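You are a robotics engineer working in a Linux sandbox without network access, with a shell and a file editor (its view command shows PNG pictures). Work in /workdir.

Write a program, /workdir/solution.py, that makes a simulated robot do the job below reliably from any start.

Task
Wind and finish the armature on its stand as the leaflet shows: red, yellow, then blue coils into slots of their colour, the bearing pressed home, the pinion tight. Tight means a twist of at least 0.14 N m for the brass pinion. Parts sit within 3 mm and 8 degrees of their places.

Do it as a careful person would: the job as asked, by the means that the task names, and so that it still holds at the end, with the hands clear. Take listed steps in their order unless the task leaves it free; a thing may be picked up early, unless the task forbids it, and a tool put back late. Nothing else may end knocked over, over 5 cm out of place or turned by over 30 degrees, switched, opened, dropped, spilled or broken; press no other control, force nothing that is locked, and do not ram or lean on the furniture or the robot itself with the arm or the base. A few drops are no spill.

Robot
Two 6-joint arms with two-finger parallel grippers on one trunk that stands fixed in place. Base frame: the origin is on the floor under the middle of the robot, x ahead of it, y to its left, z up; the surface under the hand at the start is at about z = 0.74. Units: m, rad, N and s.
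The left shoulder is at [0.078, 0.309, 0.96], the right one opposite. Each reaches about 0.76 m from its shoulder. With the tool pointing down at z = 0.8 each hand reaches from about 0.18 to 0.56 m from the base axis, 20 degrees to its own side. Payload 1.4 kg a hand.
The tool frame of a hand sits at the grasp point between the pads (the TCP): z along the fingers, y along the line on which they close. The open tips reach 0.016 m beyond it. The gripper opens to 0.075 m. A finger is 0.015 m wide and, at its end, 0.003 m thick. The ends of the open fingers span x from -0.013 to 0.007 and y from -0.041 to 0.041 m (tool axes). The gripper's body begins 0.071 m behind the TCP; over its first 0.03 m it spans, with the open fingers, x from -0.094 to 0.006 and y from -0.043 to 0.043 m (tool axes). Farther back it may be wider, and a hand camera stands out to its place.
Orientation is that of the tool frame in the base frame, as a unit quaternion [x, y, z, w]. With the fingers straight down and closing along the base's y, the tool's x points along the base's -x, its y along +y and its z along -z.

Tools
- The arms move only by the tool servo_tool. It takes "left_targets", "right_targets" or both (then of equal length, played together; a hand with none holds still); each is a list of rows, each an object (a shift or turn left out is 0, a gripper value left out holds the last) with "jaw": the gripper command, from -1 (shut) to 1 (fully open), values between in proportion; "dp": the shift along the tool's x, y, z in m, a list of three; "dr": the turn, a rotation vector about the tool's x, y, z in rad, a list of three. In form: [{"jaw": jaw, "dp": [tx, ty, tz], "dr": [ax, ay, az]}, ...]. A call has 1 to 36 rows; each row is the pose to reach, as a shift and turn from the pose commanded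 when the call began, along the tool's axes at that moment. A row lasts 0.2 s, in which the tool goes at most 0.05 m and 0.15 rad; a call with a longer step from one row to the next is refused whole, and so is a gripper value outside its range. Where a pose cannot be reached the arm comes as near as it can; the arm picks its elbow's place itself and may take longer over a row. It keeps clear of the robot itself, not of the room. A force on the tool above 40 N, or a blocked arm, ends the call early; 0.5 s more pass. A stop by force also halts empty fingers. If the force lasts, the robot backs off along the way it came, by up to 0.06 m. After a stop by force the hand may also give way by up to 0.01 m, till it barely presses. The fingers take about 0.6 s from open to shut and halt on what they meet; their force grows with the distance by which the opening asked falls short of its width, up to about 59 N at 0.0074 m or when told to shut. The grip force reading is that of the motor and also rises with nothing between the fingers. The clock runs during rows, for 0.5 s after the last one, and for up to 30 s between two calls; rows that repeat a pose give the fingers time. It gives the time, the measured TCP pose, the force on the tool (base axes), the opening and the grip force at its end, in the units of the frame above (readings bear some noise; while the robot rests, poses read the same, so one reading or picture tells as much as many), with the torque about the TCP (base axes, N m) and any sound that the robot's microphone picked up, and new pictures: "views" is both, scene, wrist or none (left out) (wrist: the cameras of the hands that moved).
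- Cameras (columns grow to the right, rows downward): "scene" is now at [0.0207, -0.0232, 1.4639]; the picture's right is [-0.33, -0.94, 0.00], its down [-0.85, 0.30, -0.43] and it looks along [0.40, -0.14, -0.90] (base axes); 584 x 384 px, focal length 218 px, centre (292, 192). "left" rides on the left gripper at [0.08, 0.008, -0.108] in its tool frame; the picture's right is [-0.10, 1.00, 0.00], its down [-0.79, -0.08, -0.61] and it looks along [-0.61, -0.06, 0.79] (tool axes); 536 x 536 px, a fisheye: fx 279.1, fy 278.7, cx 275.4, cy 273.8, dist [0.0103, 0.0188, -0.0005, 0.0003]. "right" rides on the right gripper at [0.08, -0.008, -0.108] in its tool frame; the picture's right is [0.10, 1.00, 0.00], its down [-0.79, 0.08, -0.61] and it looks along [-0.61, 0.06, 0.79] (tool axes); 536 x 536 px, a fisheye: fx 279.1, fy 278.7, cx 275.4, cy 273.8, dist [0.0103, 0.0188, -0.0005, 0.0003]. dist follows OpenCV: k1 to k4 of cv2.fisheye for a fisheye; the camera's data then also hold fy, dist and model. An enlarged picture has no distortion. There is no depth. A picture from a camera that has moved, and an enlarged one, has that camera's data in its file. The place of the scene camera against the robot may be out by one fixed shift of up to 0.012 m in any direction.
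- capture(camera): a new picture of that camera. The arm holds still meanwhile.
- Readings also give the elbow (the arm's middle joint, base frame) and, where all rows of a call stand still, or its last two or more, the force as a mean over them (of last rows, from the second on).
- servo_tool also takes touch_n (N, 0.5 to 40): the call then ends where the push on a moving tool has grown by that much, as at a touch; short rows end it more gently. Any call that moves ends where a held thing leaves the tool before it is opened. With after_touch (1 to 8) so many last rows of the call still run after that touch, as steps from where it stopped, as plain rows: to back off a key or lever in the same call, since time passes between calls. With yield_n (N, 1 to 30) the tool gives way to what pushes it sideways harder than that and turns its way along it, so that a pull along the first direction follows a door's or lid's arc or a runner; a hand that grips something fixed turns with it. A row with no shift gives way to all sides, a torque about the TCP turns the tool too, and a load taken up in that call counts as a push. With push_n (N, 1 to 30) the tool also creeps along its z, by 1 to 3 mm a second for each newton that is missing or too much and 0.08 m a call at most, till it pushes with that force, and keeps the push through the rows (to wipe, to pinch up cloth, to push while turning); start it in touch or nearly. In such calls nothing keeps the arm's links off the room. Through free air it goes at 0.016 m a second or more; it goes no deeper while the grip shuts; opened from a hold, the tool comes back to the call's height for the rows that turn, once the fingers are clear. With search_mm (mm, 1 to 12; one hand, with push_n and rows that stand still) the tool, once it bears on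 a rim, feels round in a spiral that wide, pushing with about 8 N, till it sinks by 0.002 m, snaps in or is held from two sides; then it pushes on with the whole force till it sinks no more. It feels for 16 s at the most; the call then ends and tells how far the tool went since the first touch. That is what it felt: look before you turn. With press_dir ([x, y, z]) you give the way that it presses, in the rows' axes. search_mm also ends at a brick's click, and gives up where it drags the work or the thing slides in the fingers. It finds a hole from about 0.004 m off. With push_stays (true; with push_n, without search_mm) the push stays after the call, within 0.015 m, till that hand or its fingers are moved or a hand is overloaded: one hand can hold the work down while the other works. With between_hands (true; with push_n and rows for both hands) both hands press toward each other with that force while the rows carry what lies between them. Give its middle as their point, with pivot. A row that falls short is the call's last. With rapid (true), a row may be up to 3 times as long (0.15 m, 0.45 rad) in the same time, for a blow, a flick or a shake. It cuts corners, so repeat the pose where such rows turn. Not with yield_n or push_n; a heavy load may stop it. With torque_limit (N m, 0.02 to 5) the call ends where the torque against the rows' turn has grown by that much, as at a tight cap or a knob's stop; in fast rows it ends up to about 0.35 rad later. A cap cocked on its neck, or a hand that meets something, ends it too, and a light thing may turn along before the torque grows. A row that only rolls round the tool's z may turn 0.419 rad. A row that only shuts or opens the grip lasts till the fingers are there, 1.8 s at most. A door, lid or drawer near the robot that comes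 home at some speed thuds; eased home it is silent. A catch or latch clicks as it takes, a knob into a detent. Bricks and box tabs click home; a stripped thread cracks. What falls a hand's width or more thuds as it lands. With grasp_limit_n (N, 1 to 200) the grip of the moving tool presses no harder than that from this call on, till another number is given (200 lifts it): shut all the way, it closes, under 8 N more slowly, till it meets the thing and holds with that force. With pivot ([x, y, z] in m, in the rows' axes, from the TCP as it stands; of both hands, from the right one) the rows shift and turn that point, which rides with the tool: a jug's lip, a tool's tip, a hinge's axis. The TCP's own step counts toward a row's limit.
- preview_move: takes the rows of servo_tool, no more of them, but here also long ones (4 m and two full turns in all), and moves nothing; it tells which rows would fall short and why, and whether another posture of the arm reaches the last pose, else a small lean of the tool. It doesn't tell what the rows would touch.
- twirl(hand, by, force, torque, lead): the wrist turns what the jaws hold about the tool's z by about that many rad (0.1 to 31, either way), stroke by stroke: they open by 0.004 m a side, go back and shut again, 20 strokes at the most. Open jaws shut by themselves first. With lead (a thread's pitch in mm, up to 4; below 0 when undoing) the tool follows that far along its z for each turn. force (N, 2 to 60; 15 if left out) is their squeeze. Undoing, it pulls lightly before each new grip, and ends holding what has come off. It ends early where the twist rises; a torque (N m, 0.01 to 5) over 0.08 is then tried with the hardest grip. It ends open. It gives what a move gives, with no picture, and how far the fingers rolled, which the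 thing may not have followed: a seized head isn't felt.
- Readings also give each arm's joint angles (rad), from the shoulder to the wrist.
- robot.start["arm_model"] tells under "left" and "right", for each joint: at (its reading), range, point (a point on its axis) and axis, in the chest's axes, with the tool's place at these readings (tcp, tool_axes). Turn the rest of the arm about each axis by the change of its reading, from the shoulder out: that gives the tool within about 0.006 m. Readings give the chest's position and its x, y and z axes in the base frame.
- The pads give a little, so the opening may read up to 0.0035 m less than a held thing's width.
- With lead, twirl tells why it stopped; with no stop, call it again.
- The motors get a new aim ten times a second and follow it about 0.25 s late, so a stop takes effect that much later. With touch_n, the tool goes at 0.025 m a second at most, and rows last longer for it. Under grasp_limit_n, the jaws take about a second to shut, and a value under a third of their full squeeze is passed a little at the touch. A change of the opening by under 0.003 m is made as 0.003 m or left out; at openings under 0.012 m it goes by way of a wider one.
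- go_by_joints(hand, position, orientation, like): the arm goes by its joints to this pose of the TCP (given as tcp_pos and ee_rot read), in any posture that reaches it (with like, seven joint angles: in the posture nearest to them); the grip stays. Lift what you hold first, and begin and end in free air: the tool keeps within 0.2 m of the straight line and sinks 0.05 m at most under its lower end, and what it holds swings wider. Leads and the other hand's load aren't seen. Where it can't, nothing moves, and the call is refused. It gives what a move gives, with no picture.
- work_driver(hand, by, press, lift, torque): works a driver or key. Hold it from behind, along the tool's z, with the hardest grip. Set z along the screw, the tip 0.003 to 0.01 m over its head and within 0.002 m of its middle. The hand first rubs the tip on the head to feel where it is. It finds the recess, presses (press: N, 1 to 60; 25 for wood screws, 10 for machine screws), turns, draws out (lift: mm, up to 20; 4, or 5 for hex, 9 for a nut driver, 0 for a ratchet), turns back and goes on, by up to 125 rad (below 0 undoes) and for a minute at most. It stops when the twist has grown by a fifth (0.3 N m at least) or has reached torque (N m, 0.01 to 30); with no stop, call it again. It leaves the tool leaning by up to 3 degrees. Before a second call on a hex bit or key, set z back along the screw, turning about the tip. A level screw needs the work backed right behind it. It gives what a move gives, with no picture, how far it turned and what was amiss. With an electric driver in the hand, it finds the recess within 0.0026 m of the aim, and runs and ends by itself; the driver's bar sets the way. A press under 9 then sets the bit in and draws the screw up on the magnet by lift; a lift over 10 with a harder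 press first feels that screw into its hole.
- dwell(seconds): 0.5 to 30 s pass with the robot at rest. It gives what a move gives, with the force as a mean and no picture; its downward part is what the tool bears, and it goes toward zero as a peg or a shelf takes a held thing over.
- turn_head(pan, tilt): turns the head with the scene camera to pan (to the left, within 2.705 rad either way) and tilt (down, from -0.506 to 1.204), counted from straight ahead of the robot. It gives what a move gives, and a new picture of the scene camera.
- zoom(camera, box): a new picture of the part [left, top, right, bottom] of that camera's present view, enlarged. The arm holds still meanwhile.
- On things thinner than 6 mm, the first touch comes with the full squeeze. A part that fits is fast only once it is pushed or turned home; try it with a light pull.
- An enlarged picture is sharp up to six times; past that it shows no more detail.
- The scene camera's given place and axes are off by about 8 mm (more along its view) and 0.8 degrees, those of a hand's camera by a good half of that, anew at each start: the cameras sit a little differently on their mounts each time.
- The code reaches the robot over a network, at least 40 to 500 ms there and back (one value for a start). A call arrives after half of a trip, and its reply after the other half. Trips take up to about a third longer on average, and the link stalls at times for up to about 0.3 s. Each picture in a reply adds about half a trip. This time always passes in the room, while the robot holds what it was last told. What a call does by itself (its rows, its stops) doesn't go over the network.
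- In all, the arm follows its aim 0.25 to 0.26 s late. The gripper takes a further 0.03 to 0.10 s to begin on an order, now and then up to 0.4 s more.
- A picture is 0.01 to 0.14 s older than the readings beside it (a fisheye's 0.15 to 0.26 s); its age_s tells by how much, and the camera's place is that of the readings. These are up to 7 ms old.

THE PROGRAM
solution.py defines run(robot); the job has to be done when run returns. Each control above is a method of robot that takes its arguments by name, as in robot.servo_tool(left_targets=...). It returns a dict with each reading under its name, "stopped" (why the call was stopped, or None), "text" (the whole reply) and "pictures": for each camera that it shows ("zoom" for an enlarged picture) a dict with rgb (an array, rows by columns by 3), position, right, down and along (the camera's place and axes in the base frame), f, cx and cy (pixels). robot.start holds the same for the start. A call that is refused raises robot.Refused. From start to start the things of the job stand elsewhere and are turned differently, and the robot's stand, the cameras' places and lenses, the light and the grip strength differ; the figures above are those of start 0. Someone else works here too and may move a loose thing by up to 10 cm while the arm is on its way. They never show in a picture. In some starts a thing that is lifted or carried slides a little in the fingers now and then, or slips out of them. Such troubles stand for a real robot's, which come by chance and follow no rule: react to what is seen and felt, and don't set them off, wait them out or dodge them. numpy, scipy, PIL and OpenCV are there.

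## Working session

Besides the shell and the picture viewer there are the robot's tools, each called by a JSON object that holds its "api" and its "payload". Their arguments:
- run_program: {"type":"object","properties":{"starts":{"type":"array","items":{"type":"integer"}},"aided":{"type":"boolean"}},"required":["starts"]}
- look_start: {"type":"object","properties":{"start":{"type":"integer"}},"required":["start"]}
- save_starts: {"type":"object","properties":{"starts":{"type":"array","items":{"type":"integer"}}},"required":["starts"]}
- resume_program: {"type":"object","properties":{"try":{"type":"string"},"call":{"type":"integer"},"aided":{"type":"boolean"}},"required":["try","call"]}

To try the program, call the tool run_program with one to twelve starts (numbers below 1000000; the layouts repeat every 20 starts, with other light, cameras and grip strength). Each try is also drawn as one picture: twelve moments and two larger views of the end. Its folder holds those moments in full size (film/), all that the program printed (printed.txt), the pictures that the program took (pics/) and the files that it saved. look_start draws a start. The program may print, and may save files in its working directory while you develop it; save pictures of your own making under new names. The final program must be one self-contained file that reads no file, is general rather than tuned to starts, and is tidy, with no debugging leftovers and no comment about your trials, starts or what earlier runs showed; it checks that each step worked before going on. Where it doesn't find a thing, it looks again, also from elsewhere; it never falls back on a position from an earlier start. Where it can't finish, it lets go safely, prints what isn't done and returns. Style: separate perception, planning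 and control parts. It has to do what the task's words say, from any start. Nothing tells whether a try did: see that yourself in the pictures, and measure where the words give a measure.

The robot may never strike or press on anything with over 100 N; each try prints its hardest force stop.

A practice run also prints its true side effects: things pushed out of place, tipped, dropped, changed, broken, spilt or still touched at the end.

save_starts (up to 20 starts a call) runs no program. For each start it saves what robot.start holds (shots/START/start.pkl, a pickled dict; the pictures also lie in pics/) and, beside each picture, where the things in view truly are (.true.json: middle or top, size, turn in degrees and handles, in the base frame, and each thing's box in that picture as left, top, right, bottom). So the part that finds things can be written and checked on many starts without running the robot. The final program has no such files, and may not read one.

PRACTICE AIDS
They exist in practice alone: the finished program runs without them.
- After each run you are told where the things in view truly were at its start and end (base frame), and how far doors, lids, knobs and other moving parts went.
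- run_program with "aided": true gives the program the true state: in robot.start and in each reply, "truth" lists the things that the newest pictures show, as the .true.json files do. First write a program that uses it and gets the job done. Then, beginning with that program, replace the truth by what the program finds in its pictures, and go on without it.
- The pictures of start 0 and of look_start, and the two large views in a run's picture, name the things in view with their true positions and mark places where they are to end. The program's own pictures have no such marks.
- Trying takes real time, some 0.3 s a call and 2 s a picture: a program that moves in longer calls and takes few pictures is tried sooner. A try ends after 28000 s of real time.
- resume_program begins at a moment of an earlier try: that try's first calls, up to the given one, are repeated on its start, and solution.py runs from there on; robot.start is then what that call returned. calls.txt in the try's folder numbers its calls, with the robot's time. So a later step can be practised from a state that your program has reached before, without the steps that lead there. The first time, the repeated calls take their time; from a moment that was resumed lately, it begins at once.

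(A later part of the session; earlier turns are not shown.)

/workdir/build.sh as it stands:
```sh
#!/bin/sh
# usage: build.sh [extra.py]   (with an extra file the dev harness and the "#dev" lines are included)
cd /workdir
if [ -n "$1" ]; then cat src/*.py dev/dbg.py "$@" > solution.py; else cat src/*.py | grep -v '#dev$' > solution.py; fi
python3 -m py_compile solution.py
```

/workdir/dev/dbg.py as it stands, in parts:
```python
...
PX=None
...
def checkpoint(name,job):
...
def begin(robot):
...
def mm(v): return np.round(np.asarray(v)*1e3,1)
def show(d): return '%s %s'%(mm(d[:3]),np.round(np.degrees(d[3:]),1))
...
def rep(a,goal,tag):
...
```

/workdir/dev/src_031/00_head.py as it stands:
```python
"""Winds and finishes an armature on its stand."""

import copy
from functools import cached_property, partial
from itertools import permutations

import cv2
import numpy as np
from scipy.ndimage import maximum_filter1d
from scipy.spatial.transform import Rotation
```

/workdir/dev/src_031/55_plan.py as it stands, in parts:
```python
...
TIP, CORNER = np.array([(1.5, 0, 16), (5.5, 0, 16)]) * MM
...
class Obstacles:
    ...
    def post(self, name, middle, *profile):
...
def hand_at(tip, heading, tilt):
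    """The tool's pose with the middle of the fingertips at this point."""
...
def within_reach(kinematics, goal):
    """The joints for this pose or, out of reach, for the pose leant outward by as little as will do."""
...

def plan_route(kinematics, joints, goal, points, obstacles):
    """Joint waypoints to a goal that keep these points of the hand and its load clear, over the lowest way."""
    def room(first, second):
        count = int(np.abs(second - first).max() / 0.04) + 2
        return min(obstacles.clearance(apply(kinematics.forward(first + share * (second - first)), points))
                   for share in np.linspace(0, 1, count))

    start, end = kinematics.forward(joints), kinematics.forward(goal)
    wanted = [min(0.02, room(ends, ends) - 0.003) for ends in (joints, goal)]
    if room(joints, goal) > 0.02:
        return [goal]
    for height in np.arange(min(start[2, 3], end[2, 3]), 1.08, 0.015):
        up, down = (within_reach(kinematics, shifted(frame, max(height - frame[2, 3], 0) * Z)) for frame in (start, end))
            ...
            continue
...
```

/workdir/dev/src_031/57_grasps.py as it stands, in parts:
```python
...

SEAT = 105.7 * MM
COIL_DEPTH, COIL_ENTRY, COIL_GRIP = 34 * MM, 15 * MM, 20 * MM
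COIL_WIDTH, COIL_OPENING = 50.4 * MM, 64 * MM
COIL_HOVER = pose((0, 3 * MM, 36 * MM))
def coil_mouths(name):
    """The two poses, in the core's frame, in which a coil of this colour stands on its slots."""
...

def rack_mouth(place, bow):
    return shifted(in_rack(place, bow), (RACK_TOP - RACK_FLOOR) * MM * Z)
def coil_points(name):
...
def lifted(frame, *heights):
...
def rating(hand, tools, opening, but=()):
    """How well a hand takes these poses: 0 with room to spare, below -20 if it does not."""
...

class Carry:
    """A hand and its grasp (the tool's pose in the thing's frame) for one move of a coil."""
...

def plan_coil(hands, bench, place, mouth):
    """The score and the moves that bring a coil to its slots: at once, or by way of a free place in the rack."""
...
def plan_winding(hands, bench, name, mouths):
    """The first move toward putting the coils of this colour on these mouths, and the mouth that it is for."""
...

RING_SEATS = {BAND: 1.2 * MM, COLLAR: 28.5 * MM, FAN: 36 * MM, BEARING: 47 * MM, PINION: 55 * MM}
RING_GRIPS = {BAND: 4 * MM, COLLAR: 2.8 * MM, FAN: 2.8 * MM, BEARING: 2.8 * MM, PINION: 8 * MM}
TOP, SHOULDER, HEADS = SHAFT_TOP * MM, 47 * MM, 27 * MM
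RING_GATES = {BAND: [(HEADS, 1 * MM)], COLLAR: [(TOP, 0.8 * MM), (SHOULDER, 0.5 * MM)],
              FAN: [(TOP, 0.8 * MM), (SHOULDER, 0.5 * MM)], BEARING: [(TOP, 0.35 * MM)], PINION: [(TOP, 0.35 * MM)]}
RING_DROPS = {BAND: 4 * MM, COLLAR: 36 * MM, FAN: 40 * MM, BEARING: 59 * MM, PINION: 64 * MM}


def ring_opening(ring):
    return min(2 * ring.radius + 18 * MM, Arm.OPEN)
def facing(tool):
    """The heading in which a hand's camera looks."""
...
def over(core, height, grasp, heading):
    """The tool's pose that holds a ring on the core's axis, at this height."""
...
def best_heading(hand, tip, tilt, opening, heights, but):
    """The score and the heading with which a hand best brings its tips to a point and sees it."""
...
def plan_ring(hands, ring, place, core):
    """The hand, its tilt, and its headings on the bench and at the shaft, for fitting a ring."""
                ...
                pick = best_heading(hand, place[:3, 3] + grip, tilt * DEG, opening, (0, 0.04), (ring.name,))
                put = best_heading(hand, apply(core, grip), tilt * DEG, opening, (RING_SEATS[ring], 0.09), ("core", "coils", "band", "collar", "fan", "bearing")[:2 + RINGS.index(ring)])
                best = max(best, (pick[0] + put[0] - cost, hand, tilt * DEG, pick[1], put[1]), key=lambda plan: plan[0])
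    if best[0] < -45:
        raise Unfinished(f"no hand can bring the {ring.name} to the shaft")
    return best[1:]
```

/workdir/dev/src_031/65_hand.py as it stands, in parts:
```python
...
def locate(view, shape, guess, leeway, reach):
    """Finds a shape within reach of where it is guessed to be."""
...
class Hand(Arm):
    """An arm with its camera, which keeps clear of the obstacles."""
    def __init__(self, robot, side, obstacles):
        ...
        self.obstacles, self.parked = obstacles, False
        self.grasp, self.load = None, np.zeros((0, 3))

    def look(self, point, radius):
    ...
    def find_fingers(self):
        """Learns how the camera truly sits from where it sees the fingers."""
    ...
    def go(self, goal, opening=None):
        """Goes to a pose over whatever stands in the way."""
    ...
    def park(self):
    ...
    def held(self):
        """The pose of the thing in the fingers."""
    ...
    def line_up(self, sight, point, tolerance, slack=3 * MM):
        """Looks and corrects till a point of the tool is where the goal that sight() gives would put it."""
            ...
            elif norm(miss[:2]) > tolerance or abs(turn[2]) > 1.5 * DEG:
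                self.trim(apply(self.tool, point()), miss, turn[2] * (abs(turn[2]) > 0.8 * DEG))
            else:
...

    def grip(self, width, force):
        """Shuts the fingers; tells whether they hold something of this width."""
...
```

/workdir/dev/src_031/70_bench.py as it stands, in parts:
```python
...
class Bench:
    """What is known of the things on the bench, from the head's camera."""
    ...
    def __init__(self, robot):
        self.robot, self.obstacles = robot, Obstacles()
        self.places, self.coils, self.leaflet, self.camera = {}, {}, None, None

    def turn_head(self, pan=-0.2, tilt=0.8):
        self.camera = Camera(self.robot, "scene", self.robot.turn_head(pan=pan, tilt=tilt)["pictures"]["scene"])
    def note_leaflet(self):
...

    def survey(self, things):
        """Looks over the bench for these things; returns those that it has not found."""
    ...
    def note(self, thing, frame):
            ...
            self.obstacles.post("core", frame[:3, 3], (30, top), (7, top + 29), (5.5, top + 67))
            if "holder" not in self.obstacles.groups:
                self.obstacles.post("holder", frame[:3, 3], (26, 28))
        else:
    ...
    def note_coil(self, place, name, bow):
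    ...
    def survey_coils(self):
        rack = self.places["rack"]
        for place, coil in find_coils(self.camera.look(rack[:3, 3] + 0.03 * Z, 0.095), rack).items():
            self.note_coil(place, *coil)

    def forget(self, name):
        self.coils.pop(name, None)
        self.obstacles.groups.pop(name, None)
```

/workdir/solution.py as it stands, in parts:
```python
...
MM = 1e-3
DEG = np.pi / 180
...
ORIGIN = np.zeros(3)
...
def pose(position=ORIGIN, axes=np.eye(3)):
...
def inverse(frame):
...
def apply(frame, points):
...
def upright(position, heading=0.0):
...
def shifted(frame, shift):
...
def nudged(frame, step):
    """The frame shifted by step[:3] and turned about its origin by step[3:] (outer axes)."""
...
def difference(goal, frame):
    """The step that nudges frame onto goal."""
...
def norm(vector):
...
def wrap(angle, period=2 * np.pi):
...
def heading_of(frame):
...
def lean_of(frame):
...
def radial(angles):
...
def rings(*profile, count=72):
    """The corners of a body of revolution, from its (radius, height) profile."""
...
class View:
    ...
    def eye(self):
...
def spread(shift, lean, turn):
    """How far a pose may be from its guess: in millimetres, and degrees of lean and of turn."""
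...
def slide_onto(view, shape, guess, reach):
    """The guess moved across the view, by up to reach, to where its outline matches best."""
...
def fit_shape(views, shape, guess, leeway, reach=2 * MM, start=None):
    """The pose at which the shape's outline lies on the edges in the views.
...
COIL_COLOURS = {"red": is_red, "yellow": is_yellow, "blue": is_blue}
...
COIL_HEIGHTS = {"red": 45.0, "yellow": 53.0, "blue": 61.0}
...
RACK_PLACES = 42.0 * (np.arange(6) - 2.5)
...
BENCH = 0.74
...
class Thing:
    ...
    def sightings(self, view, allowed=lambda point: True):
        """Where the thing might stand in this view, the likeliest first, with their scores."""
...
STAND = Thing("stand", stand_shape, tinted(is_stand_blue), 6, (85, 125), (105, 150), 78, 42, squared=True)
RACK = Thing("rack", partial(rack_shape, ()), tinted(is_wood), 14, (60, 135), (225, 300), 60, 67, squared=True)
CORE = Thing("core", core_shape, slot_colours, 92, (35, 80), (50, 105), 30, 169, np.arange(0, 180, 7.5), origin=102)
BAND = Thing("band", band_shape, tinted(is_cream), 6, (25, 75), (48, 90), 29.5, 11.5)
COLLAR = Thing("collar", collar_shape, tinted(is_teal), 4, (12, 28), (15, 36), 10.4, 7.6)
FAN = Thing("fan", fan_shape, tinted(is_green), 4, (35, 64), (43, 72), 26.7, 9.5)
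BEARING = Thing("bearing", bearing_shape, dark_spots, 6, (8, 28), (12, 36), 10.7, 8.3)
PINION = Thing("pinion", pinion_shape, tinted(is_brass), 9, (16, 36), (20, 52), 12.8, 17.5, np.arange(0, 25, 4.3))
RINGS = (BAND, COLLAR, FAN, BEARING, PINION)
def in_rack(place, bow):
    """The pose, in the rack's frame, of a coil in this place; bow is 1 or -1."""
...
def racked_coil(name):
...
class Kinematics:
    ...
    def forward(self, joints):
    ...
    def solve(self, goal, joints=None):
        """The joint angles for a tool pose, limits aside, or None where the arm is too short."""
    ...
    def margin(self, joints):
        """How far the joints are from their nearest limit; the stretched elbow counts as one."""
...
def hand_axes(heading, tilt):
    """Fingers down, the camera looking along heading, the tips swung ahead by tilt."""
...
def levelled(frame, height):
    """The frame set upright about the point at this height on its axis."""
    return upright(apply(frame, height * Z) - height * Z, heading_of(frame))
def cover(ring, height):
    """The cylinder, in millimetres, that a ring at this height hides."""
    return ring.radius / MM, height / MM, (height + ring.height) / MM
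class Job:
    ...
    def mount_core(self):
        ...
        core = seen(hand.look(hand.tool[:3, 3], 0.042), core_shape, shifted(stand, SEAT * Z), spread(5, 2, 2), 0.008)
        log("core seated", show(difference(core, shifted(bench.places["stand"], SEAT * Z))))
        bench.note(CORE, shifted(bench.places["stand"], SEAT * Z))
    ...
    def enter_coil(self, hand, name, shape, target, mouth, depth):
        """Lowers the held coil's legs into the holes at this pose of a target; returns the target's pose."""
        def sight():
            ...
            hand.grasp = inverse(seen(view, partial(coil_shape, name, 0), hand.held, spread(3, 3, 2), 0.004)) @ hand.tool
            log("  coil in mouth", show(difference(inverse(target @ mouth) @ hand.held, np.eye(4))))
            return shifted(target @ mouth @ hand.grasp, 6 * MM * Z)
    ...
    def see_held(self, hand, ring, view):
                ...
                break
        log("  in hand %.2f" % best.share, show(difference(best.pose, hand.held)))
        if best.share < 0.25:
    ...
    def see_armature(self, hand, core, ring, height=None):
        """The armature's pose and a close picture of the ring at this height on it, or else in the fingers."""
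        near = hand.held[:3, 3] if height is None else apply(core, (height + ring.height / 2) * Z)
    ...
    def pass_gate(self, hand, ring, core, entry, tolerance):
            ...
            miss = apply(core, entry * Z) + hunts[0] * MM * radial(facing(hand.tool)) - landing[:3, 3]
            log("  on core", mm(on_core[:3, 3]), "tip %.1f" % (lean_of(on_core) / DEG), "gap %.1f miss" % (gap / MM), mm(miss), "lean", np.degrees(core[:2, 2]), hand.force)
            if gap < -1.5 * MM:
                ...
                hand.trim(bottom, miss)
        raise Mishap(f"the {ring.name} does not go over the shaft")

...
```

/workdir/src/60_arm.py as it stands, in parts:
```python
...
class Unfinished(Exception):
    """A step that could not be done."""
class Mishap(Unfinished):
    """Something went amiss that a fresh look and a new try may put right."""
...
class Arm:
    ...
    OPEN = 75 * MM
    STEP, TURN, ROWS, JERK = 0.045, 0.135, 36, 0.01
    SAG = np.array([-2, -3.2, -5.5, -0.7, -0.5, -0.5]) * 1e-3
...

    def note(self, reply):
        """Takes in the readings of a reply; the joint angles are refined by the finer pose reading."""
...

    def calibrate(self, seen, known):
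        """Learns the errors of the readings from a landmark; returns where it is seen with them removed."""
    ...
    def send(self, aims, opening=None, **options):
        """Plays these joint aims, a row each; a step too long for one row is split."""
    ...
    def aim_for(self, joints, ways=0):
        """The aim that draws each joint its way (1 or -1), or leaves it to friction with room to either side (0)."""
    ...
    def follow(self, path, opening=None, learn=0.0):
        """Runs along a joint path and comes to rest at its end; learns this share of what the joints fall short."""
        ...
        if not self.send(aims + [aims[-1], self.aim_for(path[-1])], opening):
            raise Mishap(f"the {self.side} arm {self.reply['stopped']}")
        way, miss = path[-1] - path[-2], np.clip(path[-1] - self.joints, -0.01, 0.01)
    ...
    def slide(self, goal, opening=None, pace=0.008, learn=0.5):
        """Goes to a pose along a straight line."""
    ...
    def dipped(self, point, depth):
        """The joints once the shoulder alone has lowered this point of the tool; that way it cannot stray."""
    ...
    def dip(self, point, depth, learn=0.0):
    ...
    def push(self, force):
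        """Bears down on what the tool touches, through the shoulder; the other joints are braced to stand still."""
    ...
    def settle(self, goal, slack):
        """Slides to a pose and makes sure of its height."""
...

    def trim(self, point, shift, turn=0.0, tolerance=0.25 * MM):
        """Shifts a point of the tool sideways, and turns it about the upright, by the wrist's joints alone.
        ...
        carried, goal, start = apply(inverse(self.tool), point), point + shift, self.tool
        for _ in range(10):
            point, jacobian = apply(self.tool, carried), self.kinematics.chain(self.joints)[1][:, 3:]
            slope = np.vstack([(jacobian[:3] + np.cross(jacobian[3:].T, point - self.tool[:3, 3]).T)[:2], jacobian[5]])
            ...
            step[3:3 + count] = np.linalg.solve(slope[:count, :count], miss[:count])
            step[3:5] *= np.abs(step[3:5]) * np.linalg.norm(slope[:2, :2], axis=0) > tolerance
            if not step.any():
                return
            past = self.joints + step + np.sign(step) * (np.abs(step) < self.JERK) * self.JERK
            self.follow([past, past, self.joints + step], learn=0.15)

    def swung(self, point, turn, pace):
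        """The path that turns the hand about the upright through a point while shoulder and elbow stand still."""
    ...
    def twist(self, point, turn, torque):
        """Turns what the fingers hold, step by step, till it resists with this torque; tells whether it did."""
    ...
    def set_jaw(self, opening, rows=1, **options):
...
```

```bash
cd /workdir && python3 - <<'E'
p='/workdir/src/60_arm.py'; s=open(p).read()
s=s.replace("STEP, TURN, ROWS, JERK = 0.045, 0.135, 36, 0.01","STEP, TURN, ROWS, JERK = 0.045, 0.135, 36, 0.013")
s=s.replace("def trim(self, point, shift, turn=0.0, tolerance=0.25 * MM):","def trim(self, point, shift, tolerance, turn=0.0):")
s=s.replace("        for _ in range(10):\n            point, jacobian","        for _ in range(14):\n            point, jacobian")
s=s.replace("            step[3:5] *= np.abs(step[3:5]) * np.linalg.norm(slope[:2, :2], axis=0) > tolerance\n","            step[3:5] *= np.abs(step[3:5]) * np.linalg.norm(slope[:2, :2], axis=0) > 0.65 * tolerance\n")
s=s.replace("learn=0.15)","learn=0.2)")
s=s.replace('''            raise Mishap(f"the {self.side} arm {self.reply['stopped']}")''','''            raise Mishap(self.reply["stopped"])''')
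open(p,'w').write(s)

p='/workdir/src/65_hand.py'; s=open(p).read()
s=s.replace("        self.grasp, self.load = None, np.zeros((0, 3))\n","        self.grasp, self.load, self.source, self.gripped = None, np.zeros((0, 3)), None, 0.0\n")
s=s.replace("self.trim(apply(self.tool, point()), miss, turn[2] * (abs(turn[2]) > 0.8 * DEG))","self.trim(apply(self.tool, point()), miss, tolerance, turn[2])")
a=s.index('    def grip(')
s=s[:a]+'''    def grip(self, name, width, force):
        """Shuts the fingers on a thing of this width."""
        self.set_jaw(width - 10 * MM, 3, grasp_limit_n=force)
        if not -4.5 * MM < self.width - width < 2.5 * MM:
            raise Mishap(f"the {name} is not between the fingers")
        self.gripped = self.width

    def lift(self, grasp, load, height, weight=0.0):
        """Takes up what the fingers have gripped; load is its outline, as points in its own frame."""
        self.grasp, self.load, self.weight, self.source = grasp, load, weight, self.tool
        self.rise(height)

    def release(self, opening):
        if self.weight:
            self.weight = 0.0
            self.send([self.aim_for(self.joints)] * 2)
        self.set_jaw(min(opening, self.OPEN), 3)
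        self.grasp = self.source = None

    def withdraw(self):
        """Puts back where it came from what is still carried, lets go and parks."""
        if self.parked:
            return
        self.set_jaw(None)
        if self.source is not None and abs(self.width - self.gripped) < 3.5 * MM:
            with suppress(Unfinished):
                self.go(shifted(self.source, 0.04 * Z))
                self.slide(self.source, learn=0)
        self.weight *= self.width > self.gripped - 3.5 * MM
        self.release(self.width + 14 * MM)
        with suppress(Unfinished):
            self.rise(0.03)
        self.park()


'''
open(p,'w').write(s)
p='/workdir/src/00_head.py'; s=open(p).read()
s=s.replace("import copy\n","import copy\nfrom contextlib import suppress\n"); open(p,'w').write(s)

p='/workdir/src/57_grasps.py'; s=open(p).read()
s=s.replace('''def plan_coil(hands''','''def plan_coil(hands''')
s=s.replace('''class Carry:''','''def plan_core(hands, core, seat):
    """The hand, its grasp, and the way round that the core goes into the stand."""
    best = (-np.inf,)
    for hand in hands:
        for turn in np.arange(0, 360, 10) * DEG:
            grasp = hand_at(-13 * MM * Z, turn, 15 * DEG)
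            for goal in (seat, seat @ upright(ORIGIN, np.pi)):
                cost = sum(wrap(facing(frame @ grasp) - hand.kinematics.bearing(frame[:3, 3])) ** 2 for frame in (core, goal))
                if -cost > best[0]:
                    score = rating(hand, lifted(core @ grasp, 0, 0.06) + lifted(goal @ grasp, 0, 0.055), hand.OPEN, ("core",)) - cost
                    best = max(best, (score, hand, grasp, inverse(seat) @ goal), key=lambda plan: plan[0])
    if best[0] < -45:
        raise Unfinished("no hand can bring the core to the stand")
    return best[1:]


class Carry:''')
s=s.replace("BEARING: [(TOP, 0.35 * MM)], PINION: [(TOP, 0.35 * MM)]}","BEARING: [(TOP, 0.45 * MM)], PINION: [(TOP, 0.45 * MM)]}")
s=s.replace("RING_SEATS = {BAND: 1.2 * MM, COLLAR: 28.5 * MM, FAN: 36 * MM, BEARING: 47 * MM, PINION: 55 * MM}","RING_SEATS = {BAND: 1.2 * MM, COLLAR: 28.5 * MM, FAN: 36 * MM, BEARING: 46.9 * MM, PINION: 55.2 * MM}")
s=s.replace("BEARING: 59 * MM, PINION: 64 * MM}","BEARING: 58 * MM, PINION: 62 * MM}\nRING_RESTS = {BAND: 3.5 * MM, COLLAR: 30.5 * MM, FAN: 38 * MM, BEARING: 52 * MM, PINION: 62.5 * MM}")
s=s.rstrip()+'''


def plan_strokes(hands, tip):
    """The hand that turns farthest about the upright through this point, and its first and last heading."""
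    best = (0.0,)
    for hand in hands:
        bearing, ends = hand.kinematics.bearing(tip), []
        for way in (1, -1):
            fits = lambda turn: hand.kinematics.margin(hand.kinematics.solve(hand_at(tip, bearing + way * turn, SCREW_TILT))) > 6 * DEG
            ends.append(bearing + way * max(takewhile(fits, np.arange(0, 91, 10) * DEG), default=0))
        best = max(best, (ends[0] - ends[1], hand, *ends), key=lambda plan: plan[0])
    if best[0] < 30 * DEG:
        raise Unfinished("no hand can turn the pinion")
    return best[1:]


'''
s=s.replace("def ring_opening(","SCREW_TILT, SCREW_OPENING, TIGHT = 10 * DEG, 38 * MM, 0.35\n\n\ndef ring_opening(").replace("MM}\n\n\nSCREW_TILT","MM}\nSCREW_TILT")
open(p,'w').write(s)
p='/workdir/src/00_head.py'; s=open(p).read()
s=s.replace("import permutations","import permutations, takewhile"); open(p,'w').write(s)

p='/workdir/src/70_bench.py'; s=open(p).read()
s=s.replace('''        self.places, self.coils, self.leaflet, self.camera = {}, {}, None, None
''','''        self.places, self.coils, self.leaflet, self.camera = {}, {}, None, None
        self.obstacles.post("unseen", ORIGIN, (1000, 175))
''')
a=s.index('    def survey(self'); b=s.index('    def note(self')
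s=s[:a]+'''    def survey(self, things, look=None, tiles=TILES, radius=0.17):
        """Looks over the bench for these things, with the head unless told otherwise; returns those not found."""
        missing, look = list(things), look or self.camera.look
        for x, y in tiles:
            if not missing:
                break
            view = look(np.array([x, y, BENCH]), radius)
            for thing in list(missing):
                for guess, score in thing.sightings(view, partial(self.could_stand, thing, view.eye))[:2]:
                    if score > 0.45 and self.confirm(thing, guess, look):
                        missing.remove(thing)
                        break
        return missing

    def confirm(self, thing, guess, look):
        view = look(guess[:3, 3], thing.radius * 1.6 + 0.01)
        start, score = thing.best_heading(view, guess, 4 * MM) if not thing.squared else slide_onto(view, thing.shape, guess, 0.012)
        fit = fit_shape([view], thing.shape, start, spread(8, 0.7, 4), 3 * MM)
        log("  found", thing.name, mm(on_bench(view, fit.pose, thing.origin)[:3, 3]), "%.2f %.2f" % (score, fit.share))  #dev
        if score < 0.5 and fit.share < 0.5:
            return False
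        self.note(thing, upright(on_bench(view, fit.pose, thing.origin)[:3, 3], wrap(heading_of(fit.pose), np.pi)))
        return True

'''+s[b:]
s=s.replace('''            if "holder" not in self.obstacles.groups:
''','''            if "stand" not in self.places or norm((frame - self.places["stand"])[:2, 3]) > 0.04:
''')
s=s.replace('''        rack = self.places["rack"]
        for place, coil''','''        rack = self.places["rack"]
        for place in list(self.coils):
            self.forget(place)
        for place, coil''')
s=s.replace('''        self.coils.pop(name, None)
        self.obstacles.groups.pop(name, None)''','''        for record in (self.places, self.coils, self.obstacles.groups):
            record.pop(name, None)''')
open(p,'w').write(s)
E
cat > src/80_job.py <<'E'
# ======================================================================================
# The job: what the hands' cameras see of the work
# ======================================================================================

def seen(name, view, shape, guess, leeway, reach, least=0.4):
    fit = locate(view, shape, guess, leeway, reach)
    if fit.share < least:
        raise Mishap(f"the {name} is not seen where it should be")
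    return fit.pose


def levelled(frame, height):
    """The frame set upright about the point at this height on its axis."""
    return upright(apply(frame, height * Z) - height * Z, heading_of(frame))


def cover(ring, height):
    """The cylinder, in millimetres, that a ring at this height hides."""
    return ring.radius / MM, height / MM, (height + ring.height) / MM


def see_held(hand, name, view, shape, headings=(0,)):
    """Learns how a thing lies in the fingers, in which it may have slid, or tipped about the pads."""
    pads, best = pose(apply(hand.tool, 0.7 * TIP)), None
    for tip in np.array([0, 8, -8, 16, -16, 24, -24]) * DEG:
        guess = nudged(pads, np.r_[ORIGIN, tip * hand.tool[:3, 1]]) @ inverse(pads) @ hand.held
        starts = [slide_onto(view, shape, guess @ upright(ORIGIN, turn), 0.008 if tip else 0.004) for turn in headings]
        fit = locate(view, shape, max(starts, key=lambda match: match[1])[0], spread(3, 4, 3), 0.002)
        best = fit if best is None or fit.share > best.share else best
        if best.share > 0.55:
            break
    log("  in hand %.2f" % best.share, show(difference(best.pose, hand.held)))  #dev
    if best.share < 0.25:
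        raise Mishap(f"the {name} is not seen in the fingers")
    hand.grasp = inverse(best.pose) @ hand.tool


def onto_axis(frame, core, eye):
    """The frame moved along the line of sight till it lies on the core's axis."""
    way, off = frame[:3, 3] - eye, frame[:3, 3] - apply(core, (inverse(core) @ frame)[2, 3] * Z)
    return pose(frame[:3, 3] - way * (off[:2] @ way[:2]) / (way[:2] @ way[:2]), frame[:3, :3])


# ======================================================================================
# The job: its steps
# ======================================================================================

class Job:
    def __init__(self, robot):
        self.bench = Bench(robot)
        self.hands = self.left, self.right = [Hand(robot, side, self.bench.obstacles) for side in ("left", "right")]
        self.loose, self.mouths = [CORE, *RINGS], {name: coil_mouths(name) for name in COIL_COLOURS}
        self.fitted = []

    def steps(self):
        return ([("looking over the bench", self.prepare), ("the core in its stand", self.mount_core)]
                + [(f"the {name} coils", partial(self.wind, name)) for name in COIL_COLOURS]
                + [(f"the {ring.name}", partial(self.fit_ring, ring)) for ring in RINGS])

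    def persist(self, step):
        """Does a step; after a mishap it lets go, looks over the bench and takes the step up anew."""
        for _ in range(6):
            try:
                return step()
            except Mishap as mishap:
                print("trying again:", mishap)
                self.stand_clear()
                self.look_again()
        raise Unfinished("it went amiss too often")

    def stand_clear(self):
        for hand in self.hands:
            hand.withdraw()

    def use(self, hand):
        for other in self.hands:
            if other is not hand:
                other.park()
        return hand

    def look_again(self):
        bench = self.bench
        for thing in self.loose:
            bench.forget(thing.name)
        bench.survey(self.loose)
        if any(self.mouths.values()) and not bench.survey([RACK]):
            bench.survey_coils()

    def find(self, thing):
        """Where a thing stands; what the head does not see is sought with the hands' cameras."""
        bench = self.bench
        if thing.name not in bench.places:
            self.stand_clear()
            bench.survey([thing])
        for x, y in SEARCH_TILES:
            hand = self.left if y > 0 else self.right
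            if thing.name in bench.places:
                return bench.places[thing.name]
            with suppress(Unfinished):
                self.use(hand).go(vantage(hand.kinematics, np.array([x, y, BENCH])))
                bench.survey([thing], hand.look, [(x, y)], 0.13)
        raise Unfinished(f"the {thing.name} is nowhere to be seen")

    def prepare(self):
        bench = self.bench
        for hand in self.hands:
            hand.park()
        bench.turn_head()
        bench.note_leaflet()
        bench.survey((STAND, RACK, CORE))
        for thing in (STAND, RACK, CORE):
            self.find(thing)
        bench.survey_coils()
        bench.survey(RINGS)
        bench.forget("unseen")
        for hand, landmarks in ((self.left, (STAND, RACK)), (self.right, (STAND, CORE))):
            self.calibrate(self.use(hand), landmarks)

    def calibrate(self, hand, landmarks):
        """Brings a hand's readings into line with what the head has seen."""
        for thing, reach in zip(landmarks, (0.04, 0.015)):
            known = self.find(thing)
            bearing = hand.kinematics.bearing(known[:3, 3])
            tip = np.r_[known[:2, 3], 0.90 if thing is CORE else 0.84] - 0.05 * radial(bearing)
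            hand.go(nearest_pose(hand.kinematics, hand_at(tip, bearing, 20 * DEG)))
            if thing is landmarks[0] and not hand.find_fingers():
                log("FINGERS NOT FOUND")  #dev
                pass
            view = hand.look(known[:3, 3], thing.radius + reach + (0.075 if thing is RACK else 0.012))
            rough = locate(view, thing.shape, known, spread(25, 6, 6), reach).pose
            rough = fit_shape([view], thing.shape, known, spread(25, 6, 6), 8 * MM, rough).pose
            found = seen(thing.name, view, thing.shape, rough, spread(25, 6, 6), 0.004, 0.3)
            log("  calibrate", hand.side, thing.name, show(difference(found, known)))  #dev
            hand.calibrate(found, known)

    def mount_core(self):
        bench, core, stand = self.bench, self.find(CORE), self.find(STAND)
        hand, grasp, way_round = plan_core(self.hands, core, shifted(stand, SEAT * Z))
        log("--- core", hand.side, round(facing(core @ grasp) / DEG), round(facing(stand @ way_round @ grasp) / DEG))  #dev
        self.use(hand).go(shifted(core @ grasp, 0.045 * Z), hand.OPEN)
        for height in (0.02, 0):
            core = seen("core", hand.look(core[:3, 3] - 0.01 * Z, 0.042), core_shape, core, spread(8, 1.5, 2), 0.008)
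            hand.slide(shifted(core @ grasp, height * Z))
        hand.grip("core", 60 * MM, 40)
        bench.forget("core")
        hand.lift(grasp, CORE_POINTS, 0.06, CORE_WEIGHT)
        hand.go(shifted(stand @ way_round @ grasp, (SEAT + 0.055) * Z))
        for height in (0.045, -0.004):
            stand = seen("stand", hand.look(stand[:3, 3] + 0.03 * Z, 0.1), stand_shape, stand, spread(8, 1.5, 2), 0.012)
            see_held(hand, "core", hand.look(hand.tool[:3, 3], 0.042), core_shape)
            hand.slide(shifted(levelled(stand, 0.03) @ way_round @ hand.grasp, (SEAT + height) * Z), learn=0)
        hand.release(hand.OPEN)
        seat = shifted(stand, SEAT * Z) @ way_round
        core = seen("core", hand.look(hand.tool[:3, 3], 0.042), core_shape, seat, spread(5, 2, 2), 0.008)
        off = difference(core, seat)
        log("  core seated", show(off))  #dev
        if off[2] > 3.5 * MM or norm(off[3:5]) > 2 * DEG or abs(off[5]) > 6 * DEG:
            raise Mishap("the core does not sit in its stand")
        bench.note(CORE, shifted(bench.places["stand"], SEAT * Z))
        self.loose.remove(CORE)
        hand.rise(0.03)

    def wind(self, name):
        mouths = self.mouths[name]
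        if sum(coil[0] == name for coil in self.bench.coils.values()) < len(mouths):
            hand = self.hover(0.045)
            mouths[:] = [mouth for mouth in mouths if not self.coil_is_home(hand, name, self.bench.places["core"], mouth)]
        while mouths:
            carry, k = plan_winding(self.hands, self.bench, name, mouths)
            log("---", name, carry.place, carry.into, k, carry.hand.side, round(180 - lean_of(carry.grasp) / DEG), "%.1f" % carry.score)  #dev
            hand = self.use(carry.hand)
            self.take_coil(hand, carry.place, carry.grasp)
            if carry.into:
                self.rack_coil(hand, name, *carry.into)
            else:
                self.insert_coil(hand, name, mouths[k])
                del mouths[k]
            hand.rise(0.03)

    def hover(self, height):
        """Brings a hand to where it sees the armature, its fingertips at this height over the slots."""
        core = self.bench.places["core"][:3, 3]
        hand = min(self.hands, key=lambda hand: norm(hand.kinematics.points[0] - core))
        bearing = hand.kinematics.bearing(core)
        self.use(hand).go(nearest_pose(hand.kinematics, hand_at(core + height * Z, bearing, 15 * DEG)), hand.OPEN)
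        return hand

    def take_coil(self, hand, place, grasp):
        name, bow = self.bench.coils[place]
        coil, middle = self.bench.places["rack"] @ in_rack(place, bow), COIL_HEIGHTS[name] * MM - 0.015
        hand.go(shifted(coil @ grasp, 0.035 * Z), COIL_OPENING)
        for height, reach in ((0.012, 0.012), (0, 0.004)):
            coil = seen("coil", hand.look(apply(coil, middle * Z), 0.045), racked_coil(name), coil, spread(8, 3, 3), reach)
            hand.slide(shifted(coil @ grasp, height * Z))
        rep(hand, coil @ grasp, "  at coil")  #dev
        hand.grip("coil", COIL_WIDTH, 20)
        self.bench.forget(place)
        hand.lift(grasp, coil_points(name), 0.03)

    def enter_coil(self, hand, name, shape, target, mouth, depth):
        """Lowers the held coil's legs into the holes at this pose of a target; returns the target's pose."""
        def sight(hidden=0.0):
            nonlocal target
            view = hand.look(((target @ mouth)[:3, 3] + apply(hand.held, COIL_HEIGHTS[name] * MM * Z)) / 2, 0.052)
            target = seen("coil's place", view, shape, target, spread(8, 1.5, 2), 0.008)
            see_held(hand, "coil", view, partial(coil_shape, name, hidden / MM))
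            log("  coil in mouth", show(difference(inverse(target @ mouth) @ hand.held, np.eye(4))))  #dev
            return shifted(target @ mouth @ hand.grasp, 6 * MM * Z)

        hand.go(target @ mouth @ COIL_HOVER @ hand.grasp)
        hand.slide(shifted(sight(), 0.018 * Z))
        for _ in range(4):
            hand.line_up(sight, lambda: inverse(hand.grasp)[:3, 3], 1.0 * MM)
            hand.slide(shifted(target @ mouth @ hand.grasp, -depth * Z), learn=0)
            sight(depth)
            if (inverse(target @ mouth) @ hand.held)[2, 3] < -0.4 * depth:
                hand.release(COIL_OPENING)
                return target
            hand.rise(0.012)
        raise Mishap(f"the {name} coil does not go into its holes")

    def insert_coil(self, hand, name, mouth):
        core = self.enter_coil(hand, name, wound_core(name), self.bench.places["core"], mouth, COIL_ENTRY)
        self.bench.obstacles.post("coils", core[:3, 3], (25, (SEAT - COIL_DEPTH) / MM + COIL_HEIGHTS[name]))
        if not self.coil_is_home(hand, name, core, mouth):
            raise Mishap(f"the {name} coil is not down in its slots")

    def coil_is_home(self, hand, name, core, mouth):
        view = hand.look(core[:3, 3] + 0.005 * Z, 0.042)
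        core = seen("core", view, wound_core(name), core, spread(6, 1, 1), 0.008)
        coil = locate(view, partial(coil_shape, name, COIL_DEPTH / MM), core @ mouth @ pose(-COIL_DEPTH * Z), spread((1, 1, 8), 2, 2), 0.006)
        off = difference(inverse(core @ mouth) @ coil.pose, pose(-COIL_DEPTH * Z))
        log("  coil seated %.2f" % coil.share, show(off))  #dev
        return coil.share > 0.3 and off[2] < 3.5 * MM and norm(off[:2]) < 4 * MM

    def rack_coil(self, hand, name, place, bow):
        empty = set(range(len(RACK_PLACES))) - set(self.bench.coils)
        self.enter_coil(hand, name, partial(rack_shape, empty), self.bench.places["rack"], rack_mouth(place, bow), 12 * MM)
        self.bench.note_coil(place, name, bow)

    def fit_ring(self, ring):
        hand, core = None, self.bench.places["core"]
        if ring.name not in self.bench.places:
            hand = self.hover(0.085)
            if self.see_on_shaft(hand, core, ring, RING_SEATS[ring], False)[1] is None:
                hand = None
        if hand is None:
            hand, tilt, on_bench, at_shaft = plan_ring(self.hands, ring, self.find(ring), core)
            log("---", ring.name, hand.side, round(tilt / DEG), round(on_bench / DEG), round(at_shaft / DEG))  #dev
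            self.take_ring(self.use(hand), ring, tilt, on_bench)
            core = self.lower_ring(hand, ring, at_shaft)
            hand.release(ring_opening(ring))
        core, height = self.see_on_shaft(hand, core, ring, RING_RESTS[ring] - 2 * MM)
        self.bench.obstacles.post(f"fitted {ring.name}", self.bench.places["core"][:3, 3], (ring.radius / MM, (SEAT + height + ring.height) / MM))
        if height > RING_RESTS[ring]:
            raise Mishap(f"the {ring.name} has not gone down the shaft")
        if ring is BEARING:
            self.press_home(hand, core, ring, height)
        if ring is PINION:
            hand = self.screw_tight(hand, core, ring, height)
        self.loose.remove(ring)
        self.fitted.append(cover(ring, RING_SEATS[ring]))
        hand.rise(0.04)

    def take_ring(self, hand, ring, tilt, heading):
        frame, opening = self.bench.places[ring.name], ring_opening(ring)
        tool = lambda height: hand_at(frame[:3, 3] + (RING_GRIPS[ring] + height) * Z, heading, tilt)
        hand.go(tool(0.035), opening)
        for height, reach in ((0.012, 0.016), (0, 0.005)):
            view = hand.look(frame[:3, 3] + ring.height / 2 * Z, ring.radius * 1.1 + reach)
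            frame = seen(ring.name, view, ring.shape, ring.best_heading(view, frame, reach)[0], spread(6, 1, 5), 0.002)
            log("  ring at", mm(frame[:3, 3]), "%.1f" % (lean_of(frame) / DEG))  #dev
            hand.settle(tool(height), 1.2 * MM + height)
        rep(hand, tool(0), "  at ring")  #dev
        middle = apply(inverse(hand.tool), frame[:3, 3]) * (1, 0, 1)
        grasp = inverse(upright(apply(hand.tool, middle), heading_of(frame))) @ hand.tool
        hand.grip(ring.name, 2 * ring.radius, 15 if ring is BAND else 35)
        self.bench.forget(ring.name)
        hand.lift(grasp, rings((ring.radius, 0), (ring.radius, ring.height), count=12), 0.03)
        see_held(hand, ring.name, hand.look(hand.held[:3, 3], max(0.024, 1.2 * ring.radius)), ring.shape, ring.headings)

    def see_armature(self, hand, core, ring, height=None):
        """The armature's pose and a close picture of the ring at this height on it, or else in the fingers."""
        near = hand.held[:3, 3] if height is None else apply(core, (height + ring.height / 2) * Z)
        wide, close = hand.look(apply(core, 0.025 * Z), 0.055), hand.look(near, max(0.024, 1.25 * ring.radius))
        if height is None:
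            see_held(hand, ring.name, close, ring.shape, ring.headings)
            height = (inverse(core) @ hand.held)[2, 3]
        shape = partial(armature_shape, self.fitted + [cover(ring, height)])
        rough = seen("armature", wide, shape, core, spread(6, 0.5, 2), 0.008, 0.3)
        return fit_shape([wide, close], shape, core, spread(6, 0.5, 2), 0.7 * MM, rough).pose, close

    def see_on_shaft(self, hand, core, ring, height, needed=True):
        """The armature's pose and the height of a ring on it, which is sought round about this height."""
        core, close = self.see_armature(hand, core, ring, height)
        shape, guess = partial(on_shaft, ring.shape), core @ pose(height * Z)
        starts = [slide_onto(close, shape, guess @ upright(rise * Z, turn), 0.002)
                  for rise in np.arange(-6, 15, 2) * MM for turn in ring.headings]
        fit = locate(close, shape, max(starts, key=lambda match: match[1])[0], spread(3, 0.5, 5), 0.002)
        height = (inverse(core) @ onto_axis(fit.pose, core, close.eye))[2, 3]
        log("  on shaft %.2f" % fit.share, "z %.2f" % (height / MM), "raw", mm((inverse(core) @ fit.pose)[:3, 3]), "core", show(difference(core, self.bench.places["core"])))  #dev
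        if fit.share < 0.35 and needed:
            raise Mishap(f"the {ring.name} is not seen on the shaft")
        return core, height if fit.share >= 0.35 else None

    def lower_ring(self, hand, ring, heading):
        """Brings the held ring down over the shaft, lining it up above each place where that widens."""
        core = self.bench.places["core"]
        hand.go(over(core, 0.082, hand.grasp, heading))
        core, _ = self.see_armature(hand, core, ring)
        for entry, tolerance in RING_GATES[ring]:
            hand.slide(over(core, entry + 4.5 * MM, hand.grasp, facing(hand.tool)))
            core = self.pass_gate(hand, ring, core, entry, tolerance)
            hand.source = None
        hand.slide(over(core, RING_DROPS[ring], hand.grasp, facing(hand.tool)), learn=0)
        return core

    def pass_gate(self, hand, ring, core, entry, tolerance):
        """Eases the held ring down past this height; where it catches, it tries a little to either side."""
        for offset in np.array([0, 0, 0.6, -0.6, 1.2, -1.2]) * MM:
            core, gap = self.aim_ring(hand, ring, core, entry, offset * radial(facing(hand.tool)), tolerance)
            for _ in range(2):
                if gap > -1.5 * MM:
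                    hand.dip(hand.held[:3, 3], gap + 3.5 * MM)
                    core, _ = self.see_armature(hand, core, ring)
                    gap = (inverse(core) @ hand.held)[2, 3] - entry
                    log("  dipped", mm((inverse(core) @ hand.held)[:3, 3]), "gap %.1f" % (gap / MM), "lean", np.degrees(core[:2, 2]))  #dev
            if gap < -1.5 * MM:
                return core
            hand.dip(hand.held[:3, 3], -5 * MM)
        raise Mishap(f"the {ring.name} does not go over the shaft")

    def aim_ring(self, hand, ring, core, entry, offset, tolerance):
        """Holds the ring where a dip of the arm lands it on the axis; returns the armature's pose and the gap."""
        for _ in range(8):
            core, _ = self.see_armature(hand, core, ring)
            bottom, on_core = hand.held[:3, 3], inverse(core) @ hand.held
            gap = on_core[2, 3] - entry
            landing = hand.kinematics.forward(hand.dipped(bottom, gap)) @ inverse(hand.grasp)
            miss = apply(core, entry * Z) + offset - landing[:3, 3]
            log("  on core", mm(on_core[:3, 3]), "tip %.1f" % (lean_of(on_core) / DEG), "gap %.1f miss" % (gap / MM), mm(miss), "lean", np.degrees(core[:2, 2]))  #dev
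            if gap < -1.5 * MM:
                return core, gap
            if lean_of(on_core) > 3 * DEG or norm(miss[:2]) > 4 * MM or not 1 * MM < gap < 8 * MM:
                hand.slide(over(core, entry + 4.5 * MM, hand.grasp, facing(hand.tool)))
            elif norm(miss[:2]) > tolerance:
                hand.trim(bottom, miss, tolerance)
            else:
                return core, gap
        raise Mishap(f"the {ring.name} does not come to rest over the shaft")

    def press_home(self, hand, core, ring, height):
        """Presses a ring down with the fingertips' corners, one at each side of the shaft."""
        for force in (24, 28, 32, 35):
            if height < RING_SEATS[ring] + 0.7 * MM and force > 24:
                return
            axes, top = hand_axes(facing(hand.tool), 10 * DEG), apply(core, (height + ring.height) * Z)
            goal = pose(top + 3.5 * MM * Z - axes @ CORNER, axes)
            hand.set_jaw(ring_opening(ring), 3)
            hand.settle(goal, 1.5 * MM)
            hand.line_up(lambda: goal, lambda: CORNER, 0.8 * MM)
            hand.set_jaw(12.5 * MM, 3)
            corner = apply(hand.tool, CORNER)
            hand.dip(corner, corner[2] - top[2] + 3 * MM)
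            hand.push(force)
            log("  pushed", force, mm(apply(hand.tool, CORNER) - top), hand.force)  #dev
            hand.dip(corner, -6 * MM)
            hand.set_jaw(ring_opening(ring), 3)
            core, height = self.see_on_shaft(hand, core, ring, height)
        raise Mishap(f"the {ring.name} does not go home")

    def screw_tight(self, hand, core, ring, height):
        """Runs a ring down its thread under a light grip, then turns it under a hard one till it is tight."""
        tip = lambda: apply(core, (height + 7 * MM) * Z)
        turner, first, last = plan_strokes(self.hands, tip())
        if turner is not hand:
            hand.rise(0.04)
            hand = self.use(turner)
            hand.go(hand_at(tip() + 0.025 * Z, (first + last) / 2, SCREW_TILT), SCREW_OPENING)
            core, height = self.see_on_shaft(hand, core, ring, height)
        hand.settle(hand_at(tip(), facing(hand.tool), SCREW_TILT), 1.5 * MM)
        before = np.inf
        for _ in range(int(12 * np.pi / (first - last))):
            hand.follow(hand.swung(apply(hand.tool, TIP), first - facing(hand.tool), 0.13))
            core, height = self.see_on_shaft(hand, core, ring, height)
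            goal = hand_at(tip(), first, SCREW_TILT)
            log("  tip off", mm(apply(hand.tool, TIP) - tip()))  #dev
            hand.line_up(lambda: goal, lambda: TIP, 1.5 * MM, 2.5 * MM)
            if height < RING_SEATS[ring] + 0.4 * MM or height > before - 0.1 * MM and height < RING_SEATS[ring] + 1.2 * MM:
                hand.grip(ring.name, 2 * ring.radius, 55)
                tight = hand.twist(apply(hand.tool, TIP), last - first, TIGHT)
            else:
                hand.grip(ring.name, 2 * ring.radius, 10)
                hand.follow(hand.swung(apply(hand.tool, TIP), last - first, 0.12))
                tight = False
            hand.release(SCREW_OPENING)
            if tight:
                return hand
            before = height
        raise Mishap(f"the {ring.name} does not come tight")


def run(robot):
    job = Job(robot)
    steps = job.steps()
    try:
        while steps:
            job.persist(steps[0][1])
            steps.pop(0)
    except (Unfinished, robot.Refused) as reason:
        print(f"stopped, since {reason}; not done: {', '.join(name for name, _ in steps)}")
    with suppress(Unfinished, robot.Refused):
        job.stand_clear()
E
python3 - <<'E'
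p='/workdir/src/55_plan.py'; s=open(p).read()
s=s.replace('''def plan_route(''','''def nearest_pose(kinematics, goal):
    joints = within_reach(kinematics, goal)
    if joints is None:
        raise Unfinished(f"{goal[:3, 3].round(3)} is out of reach")
    return kinematics.forward(joints)


SEARCH_TILES = [(0.58, -0.2), (0.56, -0.4), (0.4, -0.45), (0.38, -0.25), (0.33, -0.05), (0.58, 0.02), (0.56, 0.25), (0.38, 0.3), (0.4, 0.1)]


def vantage(kinematics, spot):
    """A pose high over the bench from which the hand's camera sees round this spot."""
    bearing = kinematics.bearing(spot)
    return nearest_pose(kinematics, hand_at(spot - 0.1 * radial(bearing) + 0.2 * Z, bearing, 5 * DEG))


def plan_route(''')
open(p,'w').write(s)
p='/workdir/src/57_grasps.py'; s=open(p).read()
s=s.replace("SEAT = 105.7 * MM\n","SEAT, CORE_WEIGHT = 105.7 * MM, 5.4\nCORE_POINTS = rings((30, 0), (30, -26), (7, -60), (7, -94), count=12) * MM\n")
s=s.replace('''("core", "coils", "band", "collar", "fan", "bearing")[:2 + RINGS.index(ring)])''','''ARMATURE)''')
s=s.replace("TOP, SHOULDER, HEADS =",'ARMATURE = ("core", "coils", *(f"fitted {ring.name}" for ring in RINGS))\nTOP, SHOULDER, HEADS =')
open(p,'w').write(s)
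p='/workdir/src/57_grasps.py'; s=open(p).read()
s=s.replace('''def rack_mouth(''','''def wound_core(name):
    """The core's shape while the coils of this colour go in."""
    return partial(core_shape, heads=COIL_HEIGHTS[name] - COIL_DEPTH / MM)


def rack_mouth(''')
open(p,'w').write(s)
E
cat > dev/full.py <<'E'
_run=run
def run(robot):
    persist=Job.persist
    def p(s,step):
        r=persist(s,step); n=getattr(step,'args',None); n=(n[0] if isinstance(n[0],str) else n[0].name) if n else step.__name__
        checkpoint(n,s); return r
    Job.persist=p
    try: _run(begin(robot))
    except Exception: traceback.print_exc(file=sys.stdout)
    sys.stdout.flush(); lines=open('log.txt').read().splitlines()
    print('\n'*3200 if 0 else '')
E
cat >> dev/dbg.py <<'E'
import sys,builtins
def log(*a):
    with open('log.txt','a') as f: builtins.print('[%d]'%PX.calls,*a,file=f)
    if VERBOSE: builtins.print('[%d]'%PX.calls,*a)
VERBOSE=False
def print(*a,**k):
    if k: return builtins.print(*a,**k)
    log(*a)
    if not VERBOSE and not str(a[0]).startswith('=='): builtins.print('[%d]'%PX.calls,*a)
E
cat > dev/full.py <<'E'
_run=run
_persist=Job.persist
def _p(s,step):
    r=_persist(s,step); n=getattr(step,'args',None); n=(n[0] if isinstance(n[0],str) else n[0].name) if n else step.__name__
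    checkpoint(n,s); return r
Job.persist=_p
def run(robot):
    try: _run(begin(robot))
    except Exception: print(traceback.format_exc()[-1200:])
E
./build.sh dev/full.py; python3 -m pyflakes solution.py 2>&1 | head
```

```text
python3.13: No module named pyflakes
```

{"api": "run_program", "payload": {"starts": [0,1,2]}}

```text
start 0: the program ran to its end; ended at 1245 s after 516 calls; force stops 0; side effects: none; picture: runs/039_start0/film.png
truly, at the start (base frame, m): unwound core middle [0.53, -0.26, 0.828], turned -70.0 degrees; red sleeved coil middle [0.495, 0.038, 0.768], turned 0.0 degrees; red sleeved coil middle [0.495, 0.08, 0.768], turned 0.0 degrees; yellow sleeved coil middle [0.495, 0.122, 0.772], turned 0.0 degrees; yellow sleeved coil middle [0.495, 0.164, 0.772], turned 0.0 degrees; blue sleeved coil middle [0.495, 0.206, 0.776], turned 0.0 degrees; blue sleeved coil middle [0.495, 0.248, 0.776], turned 0.0 degrees; binding band middle [0.587, -0.376, 0.746], turned -82.0 degrees; shaft collar middle [0.541, -0.127, 0.744], turned -74.0 degrees; cooling fan middle [0.365, -0.255, 0.745], turned -73.0 degrees; ball bearing middle [0.405, -0.44, 0.744], turned -118.0 degrees; brass pinion middle [0.394, -0.352, 0.749], turned -117.0 degrees
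truly, at the end (base frame, m): unwound core middle [0.455, -0.1, 0.833], turned -92.0 degrees; red sleeved coil middle [0.463, -0.1, 0.834], turned -92.0 degrees; red sleeved coil middle [0.447, -0.1, 0.834], turned 88.0 degrees; yellow sleeved coil middle [0.46, -0.093, 0.838], turned -32.0 degrees; yellow sleeved coil middle [0.45, -0.107, 0.838], turned 148.0 degrees; blue sleeved coil middle [0.451, -0.092, 0.842], turned 28.0 degrees; blue sleeved coil middle [0.459, -0.107, 0.842], turned -152.0 degrees; binding band middle [0.455, -0.1, 0.852], turned -49.0 degrees; shaft collar middle [0.455, -0.1, 0.879], turned -114.0 degrees; cooling fan middle [0.455, -0.1, 0.887], turned -57.0 degrees; ball bearing middle [0.455, -0.1, 0.897], turned -70.0 degrees; brass pinion middle [0.455, -0.1, 0.91], turned -84.0 degrees
[383]    [383] heard snap

start 1: the program ran to its end; ended at 1074 s after 606 calls; force stops 0; side effects: none; picture: runs/039_start1/film.png
truly, at the start (base frame, m): unwound core middle [0.53, -0.26, 0.828], turned -70.0 degrees; red sleeved coil middle [0.495, 0.038, 0.768], turned 0.0 degrees; red sleeved coil middle [0.495, 0.08, 0.768], turned 0.0 degrees; yellow sleeved coil middle [0.495, 0.122, 0.772], turned 0.0 degrees; yellow sleeved coil middle [0.495, 0.164, 0.772], turned 0.0 degrees; blue sleeved coil middle [0.495, 0.206, 0.776], turned 0.0 degrees; blue sleeved coil middle [0.495, 0.248, 0.776], turned 0.0 degrees; binding band middle [0.519, -0.423, 0.746], turned -88.0 degrees; shaft collar middle [0.339, -0.116, 0.744], turned -93.0 degrees; cooling fan middle [0.434, -0.284, 0.745], turned -73.0 degrees; ball bearing middle [0.455, -0.438, 0.744], turned -68.0 degrees; brass pinion middle [0.386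, -0.361, 0.749], turned -103.0 degrees; leaflet middle [0.711, -0.161, 0.873], turned -90.0 degrees
truly, at the end (base frame, m): unwound core middle [0.455, -0.1, 0.833], turned -92.0 degrees; red sleeved coil middle [0.463, -0.101, 0.834], turned -92.0 degrees; red sleeved coil middle [0.446, -0.1, 0.834], turned 88.0 degrees; yellow sleeved coil middle [0.459, -0.093, 0.838], turned -32.0 degrees; yellow sleeved coil middle [0.451, -0.107, 0.838], turned 147.0 degrees; blue sleeved coil middle [0.451, -0.093, 0.842], turned 28.0 degrees; blue sleeved coil middle [0.459, -0.108, 0.842], turned -152.0 degrees; binding band middle [0.456, -0.1, 0.852], turned -48.0 degrees; shaft collar middle [0.455, -0.1, 0.879], turned -104.0 degrees; cooling fan middle [0.454, -0.1, 0.887], turned -52.0 degrees; ball bearing middle [0.454, -0.1, 0.897], turned -24.0 degrees; brass pinion middle [0.454, -0.1, 0.91], turned -67.0 degrees
[321]    [321] heard snap

start 2: the program ran to its end; ended at 1007 s after 535 calls; force stops 0; side effects: none; picture: runs/039_start2/film.png
truly, at the start (base frame, m): unwound core middle [0.53, -0.26, 0.828], turned -70.0 degrees; red sleeved coil middle [0.495, 0.038, 0.768], turned 0.0 degrees; red sleeved coil middle [0.495, 0.08, 0.768], turned 0.0 degrees; yellow sleeved coil middle [0.495, 0.122, 0.772], turned 0.0 degrees; yellow sleeved coil middle [0.495, 0.164, 0.772], turned 0.0 degrees; blue sleeved coil middle [0.495, 0.206, 0.776], turned 0.0 degrees; blue sleeved coil middle [0.495, 0.248, 0.776], turned 0.0 degrees; binding band middle [0.468, -0.395, 0.746], turned -109.0 degrees; shaft collar middle [0.317, -0.109, 0.744], turned -81.0 degrees; cooling fan middle [0.339, -0.215, 0.745], turned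 -113.0 degrees; ball bearing middle [0.368, -0.32, 0.744], turned -78.0 degrees; brass pinion middle [0.559, -0.455, 0.749], turned -74.0 degrees
truly, at the end (base frame, m): unwound core middle [0.455, -0.1, 0.832], turned -92.0 degrees; red sleeved coil middle [0.463, -0.101, 0.834], turned -92.0 degrees; red sleeved coil middle [0.447, -0.1, 0.834], turned 88.0 degrees; yellow sleeved coil middle [0.459, -0.093, 0.838], turned -32.0 degrees; yellow sleeved coil middle [0.451, -0.108, 0.838], turned 147.0 degrees; blue sleeved coil middle [0.451, -0.093, 0.842], turned 28.0 degrees; blue sleeved coil middle [0.459, -0.108, 0.842], turned -152.0 degrees; binding band middle [0.456, -0.101, 0.852], turned -72.0 degrees; shaft collar middle [0.455, -0.1, 0.879], turned -95.0 degrees; cooling fan middle [0.455, -0.1, 0.887], turned -108.0 degrees; ball bearing middle [0.455, -0.1, 0.897], turned -51.0 degrees; brass pinion middle [0.455, -0.1, 0.91], turned -34.0 degrees
[328]    [328] heard snap
```

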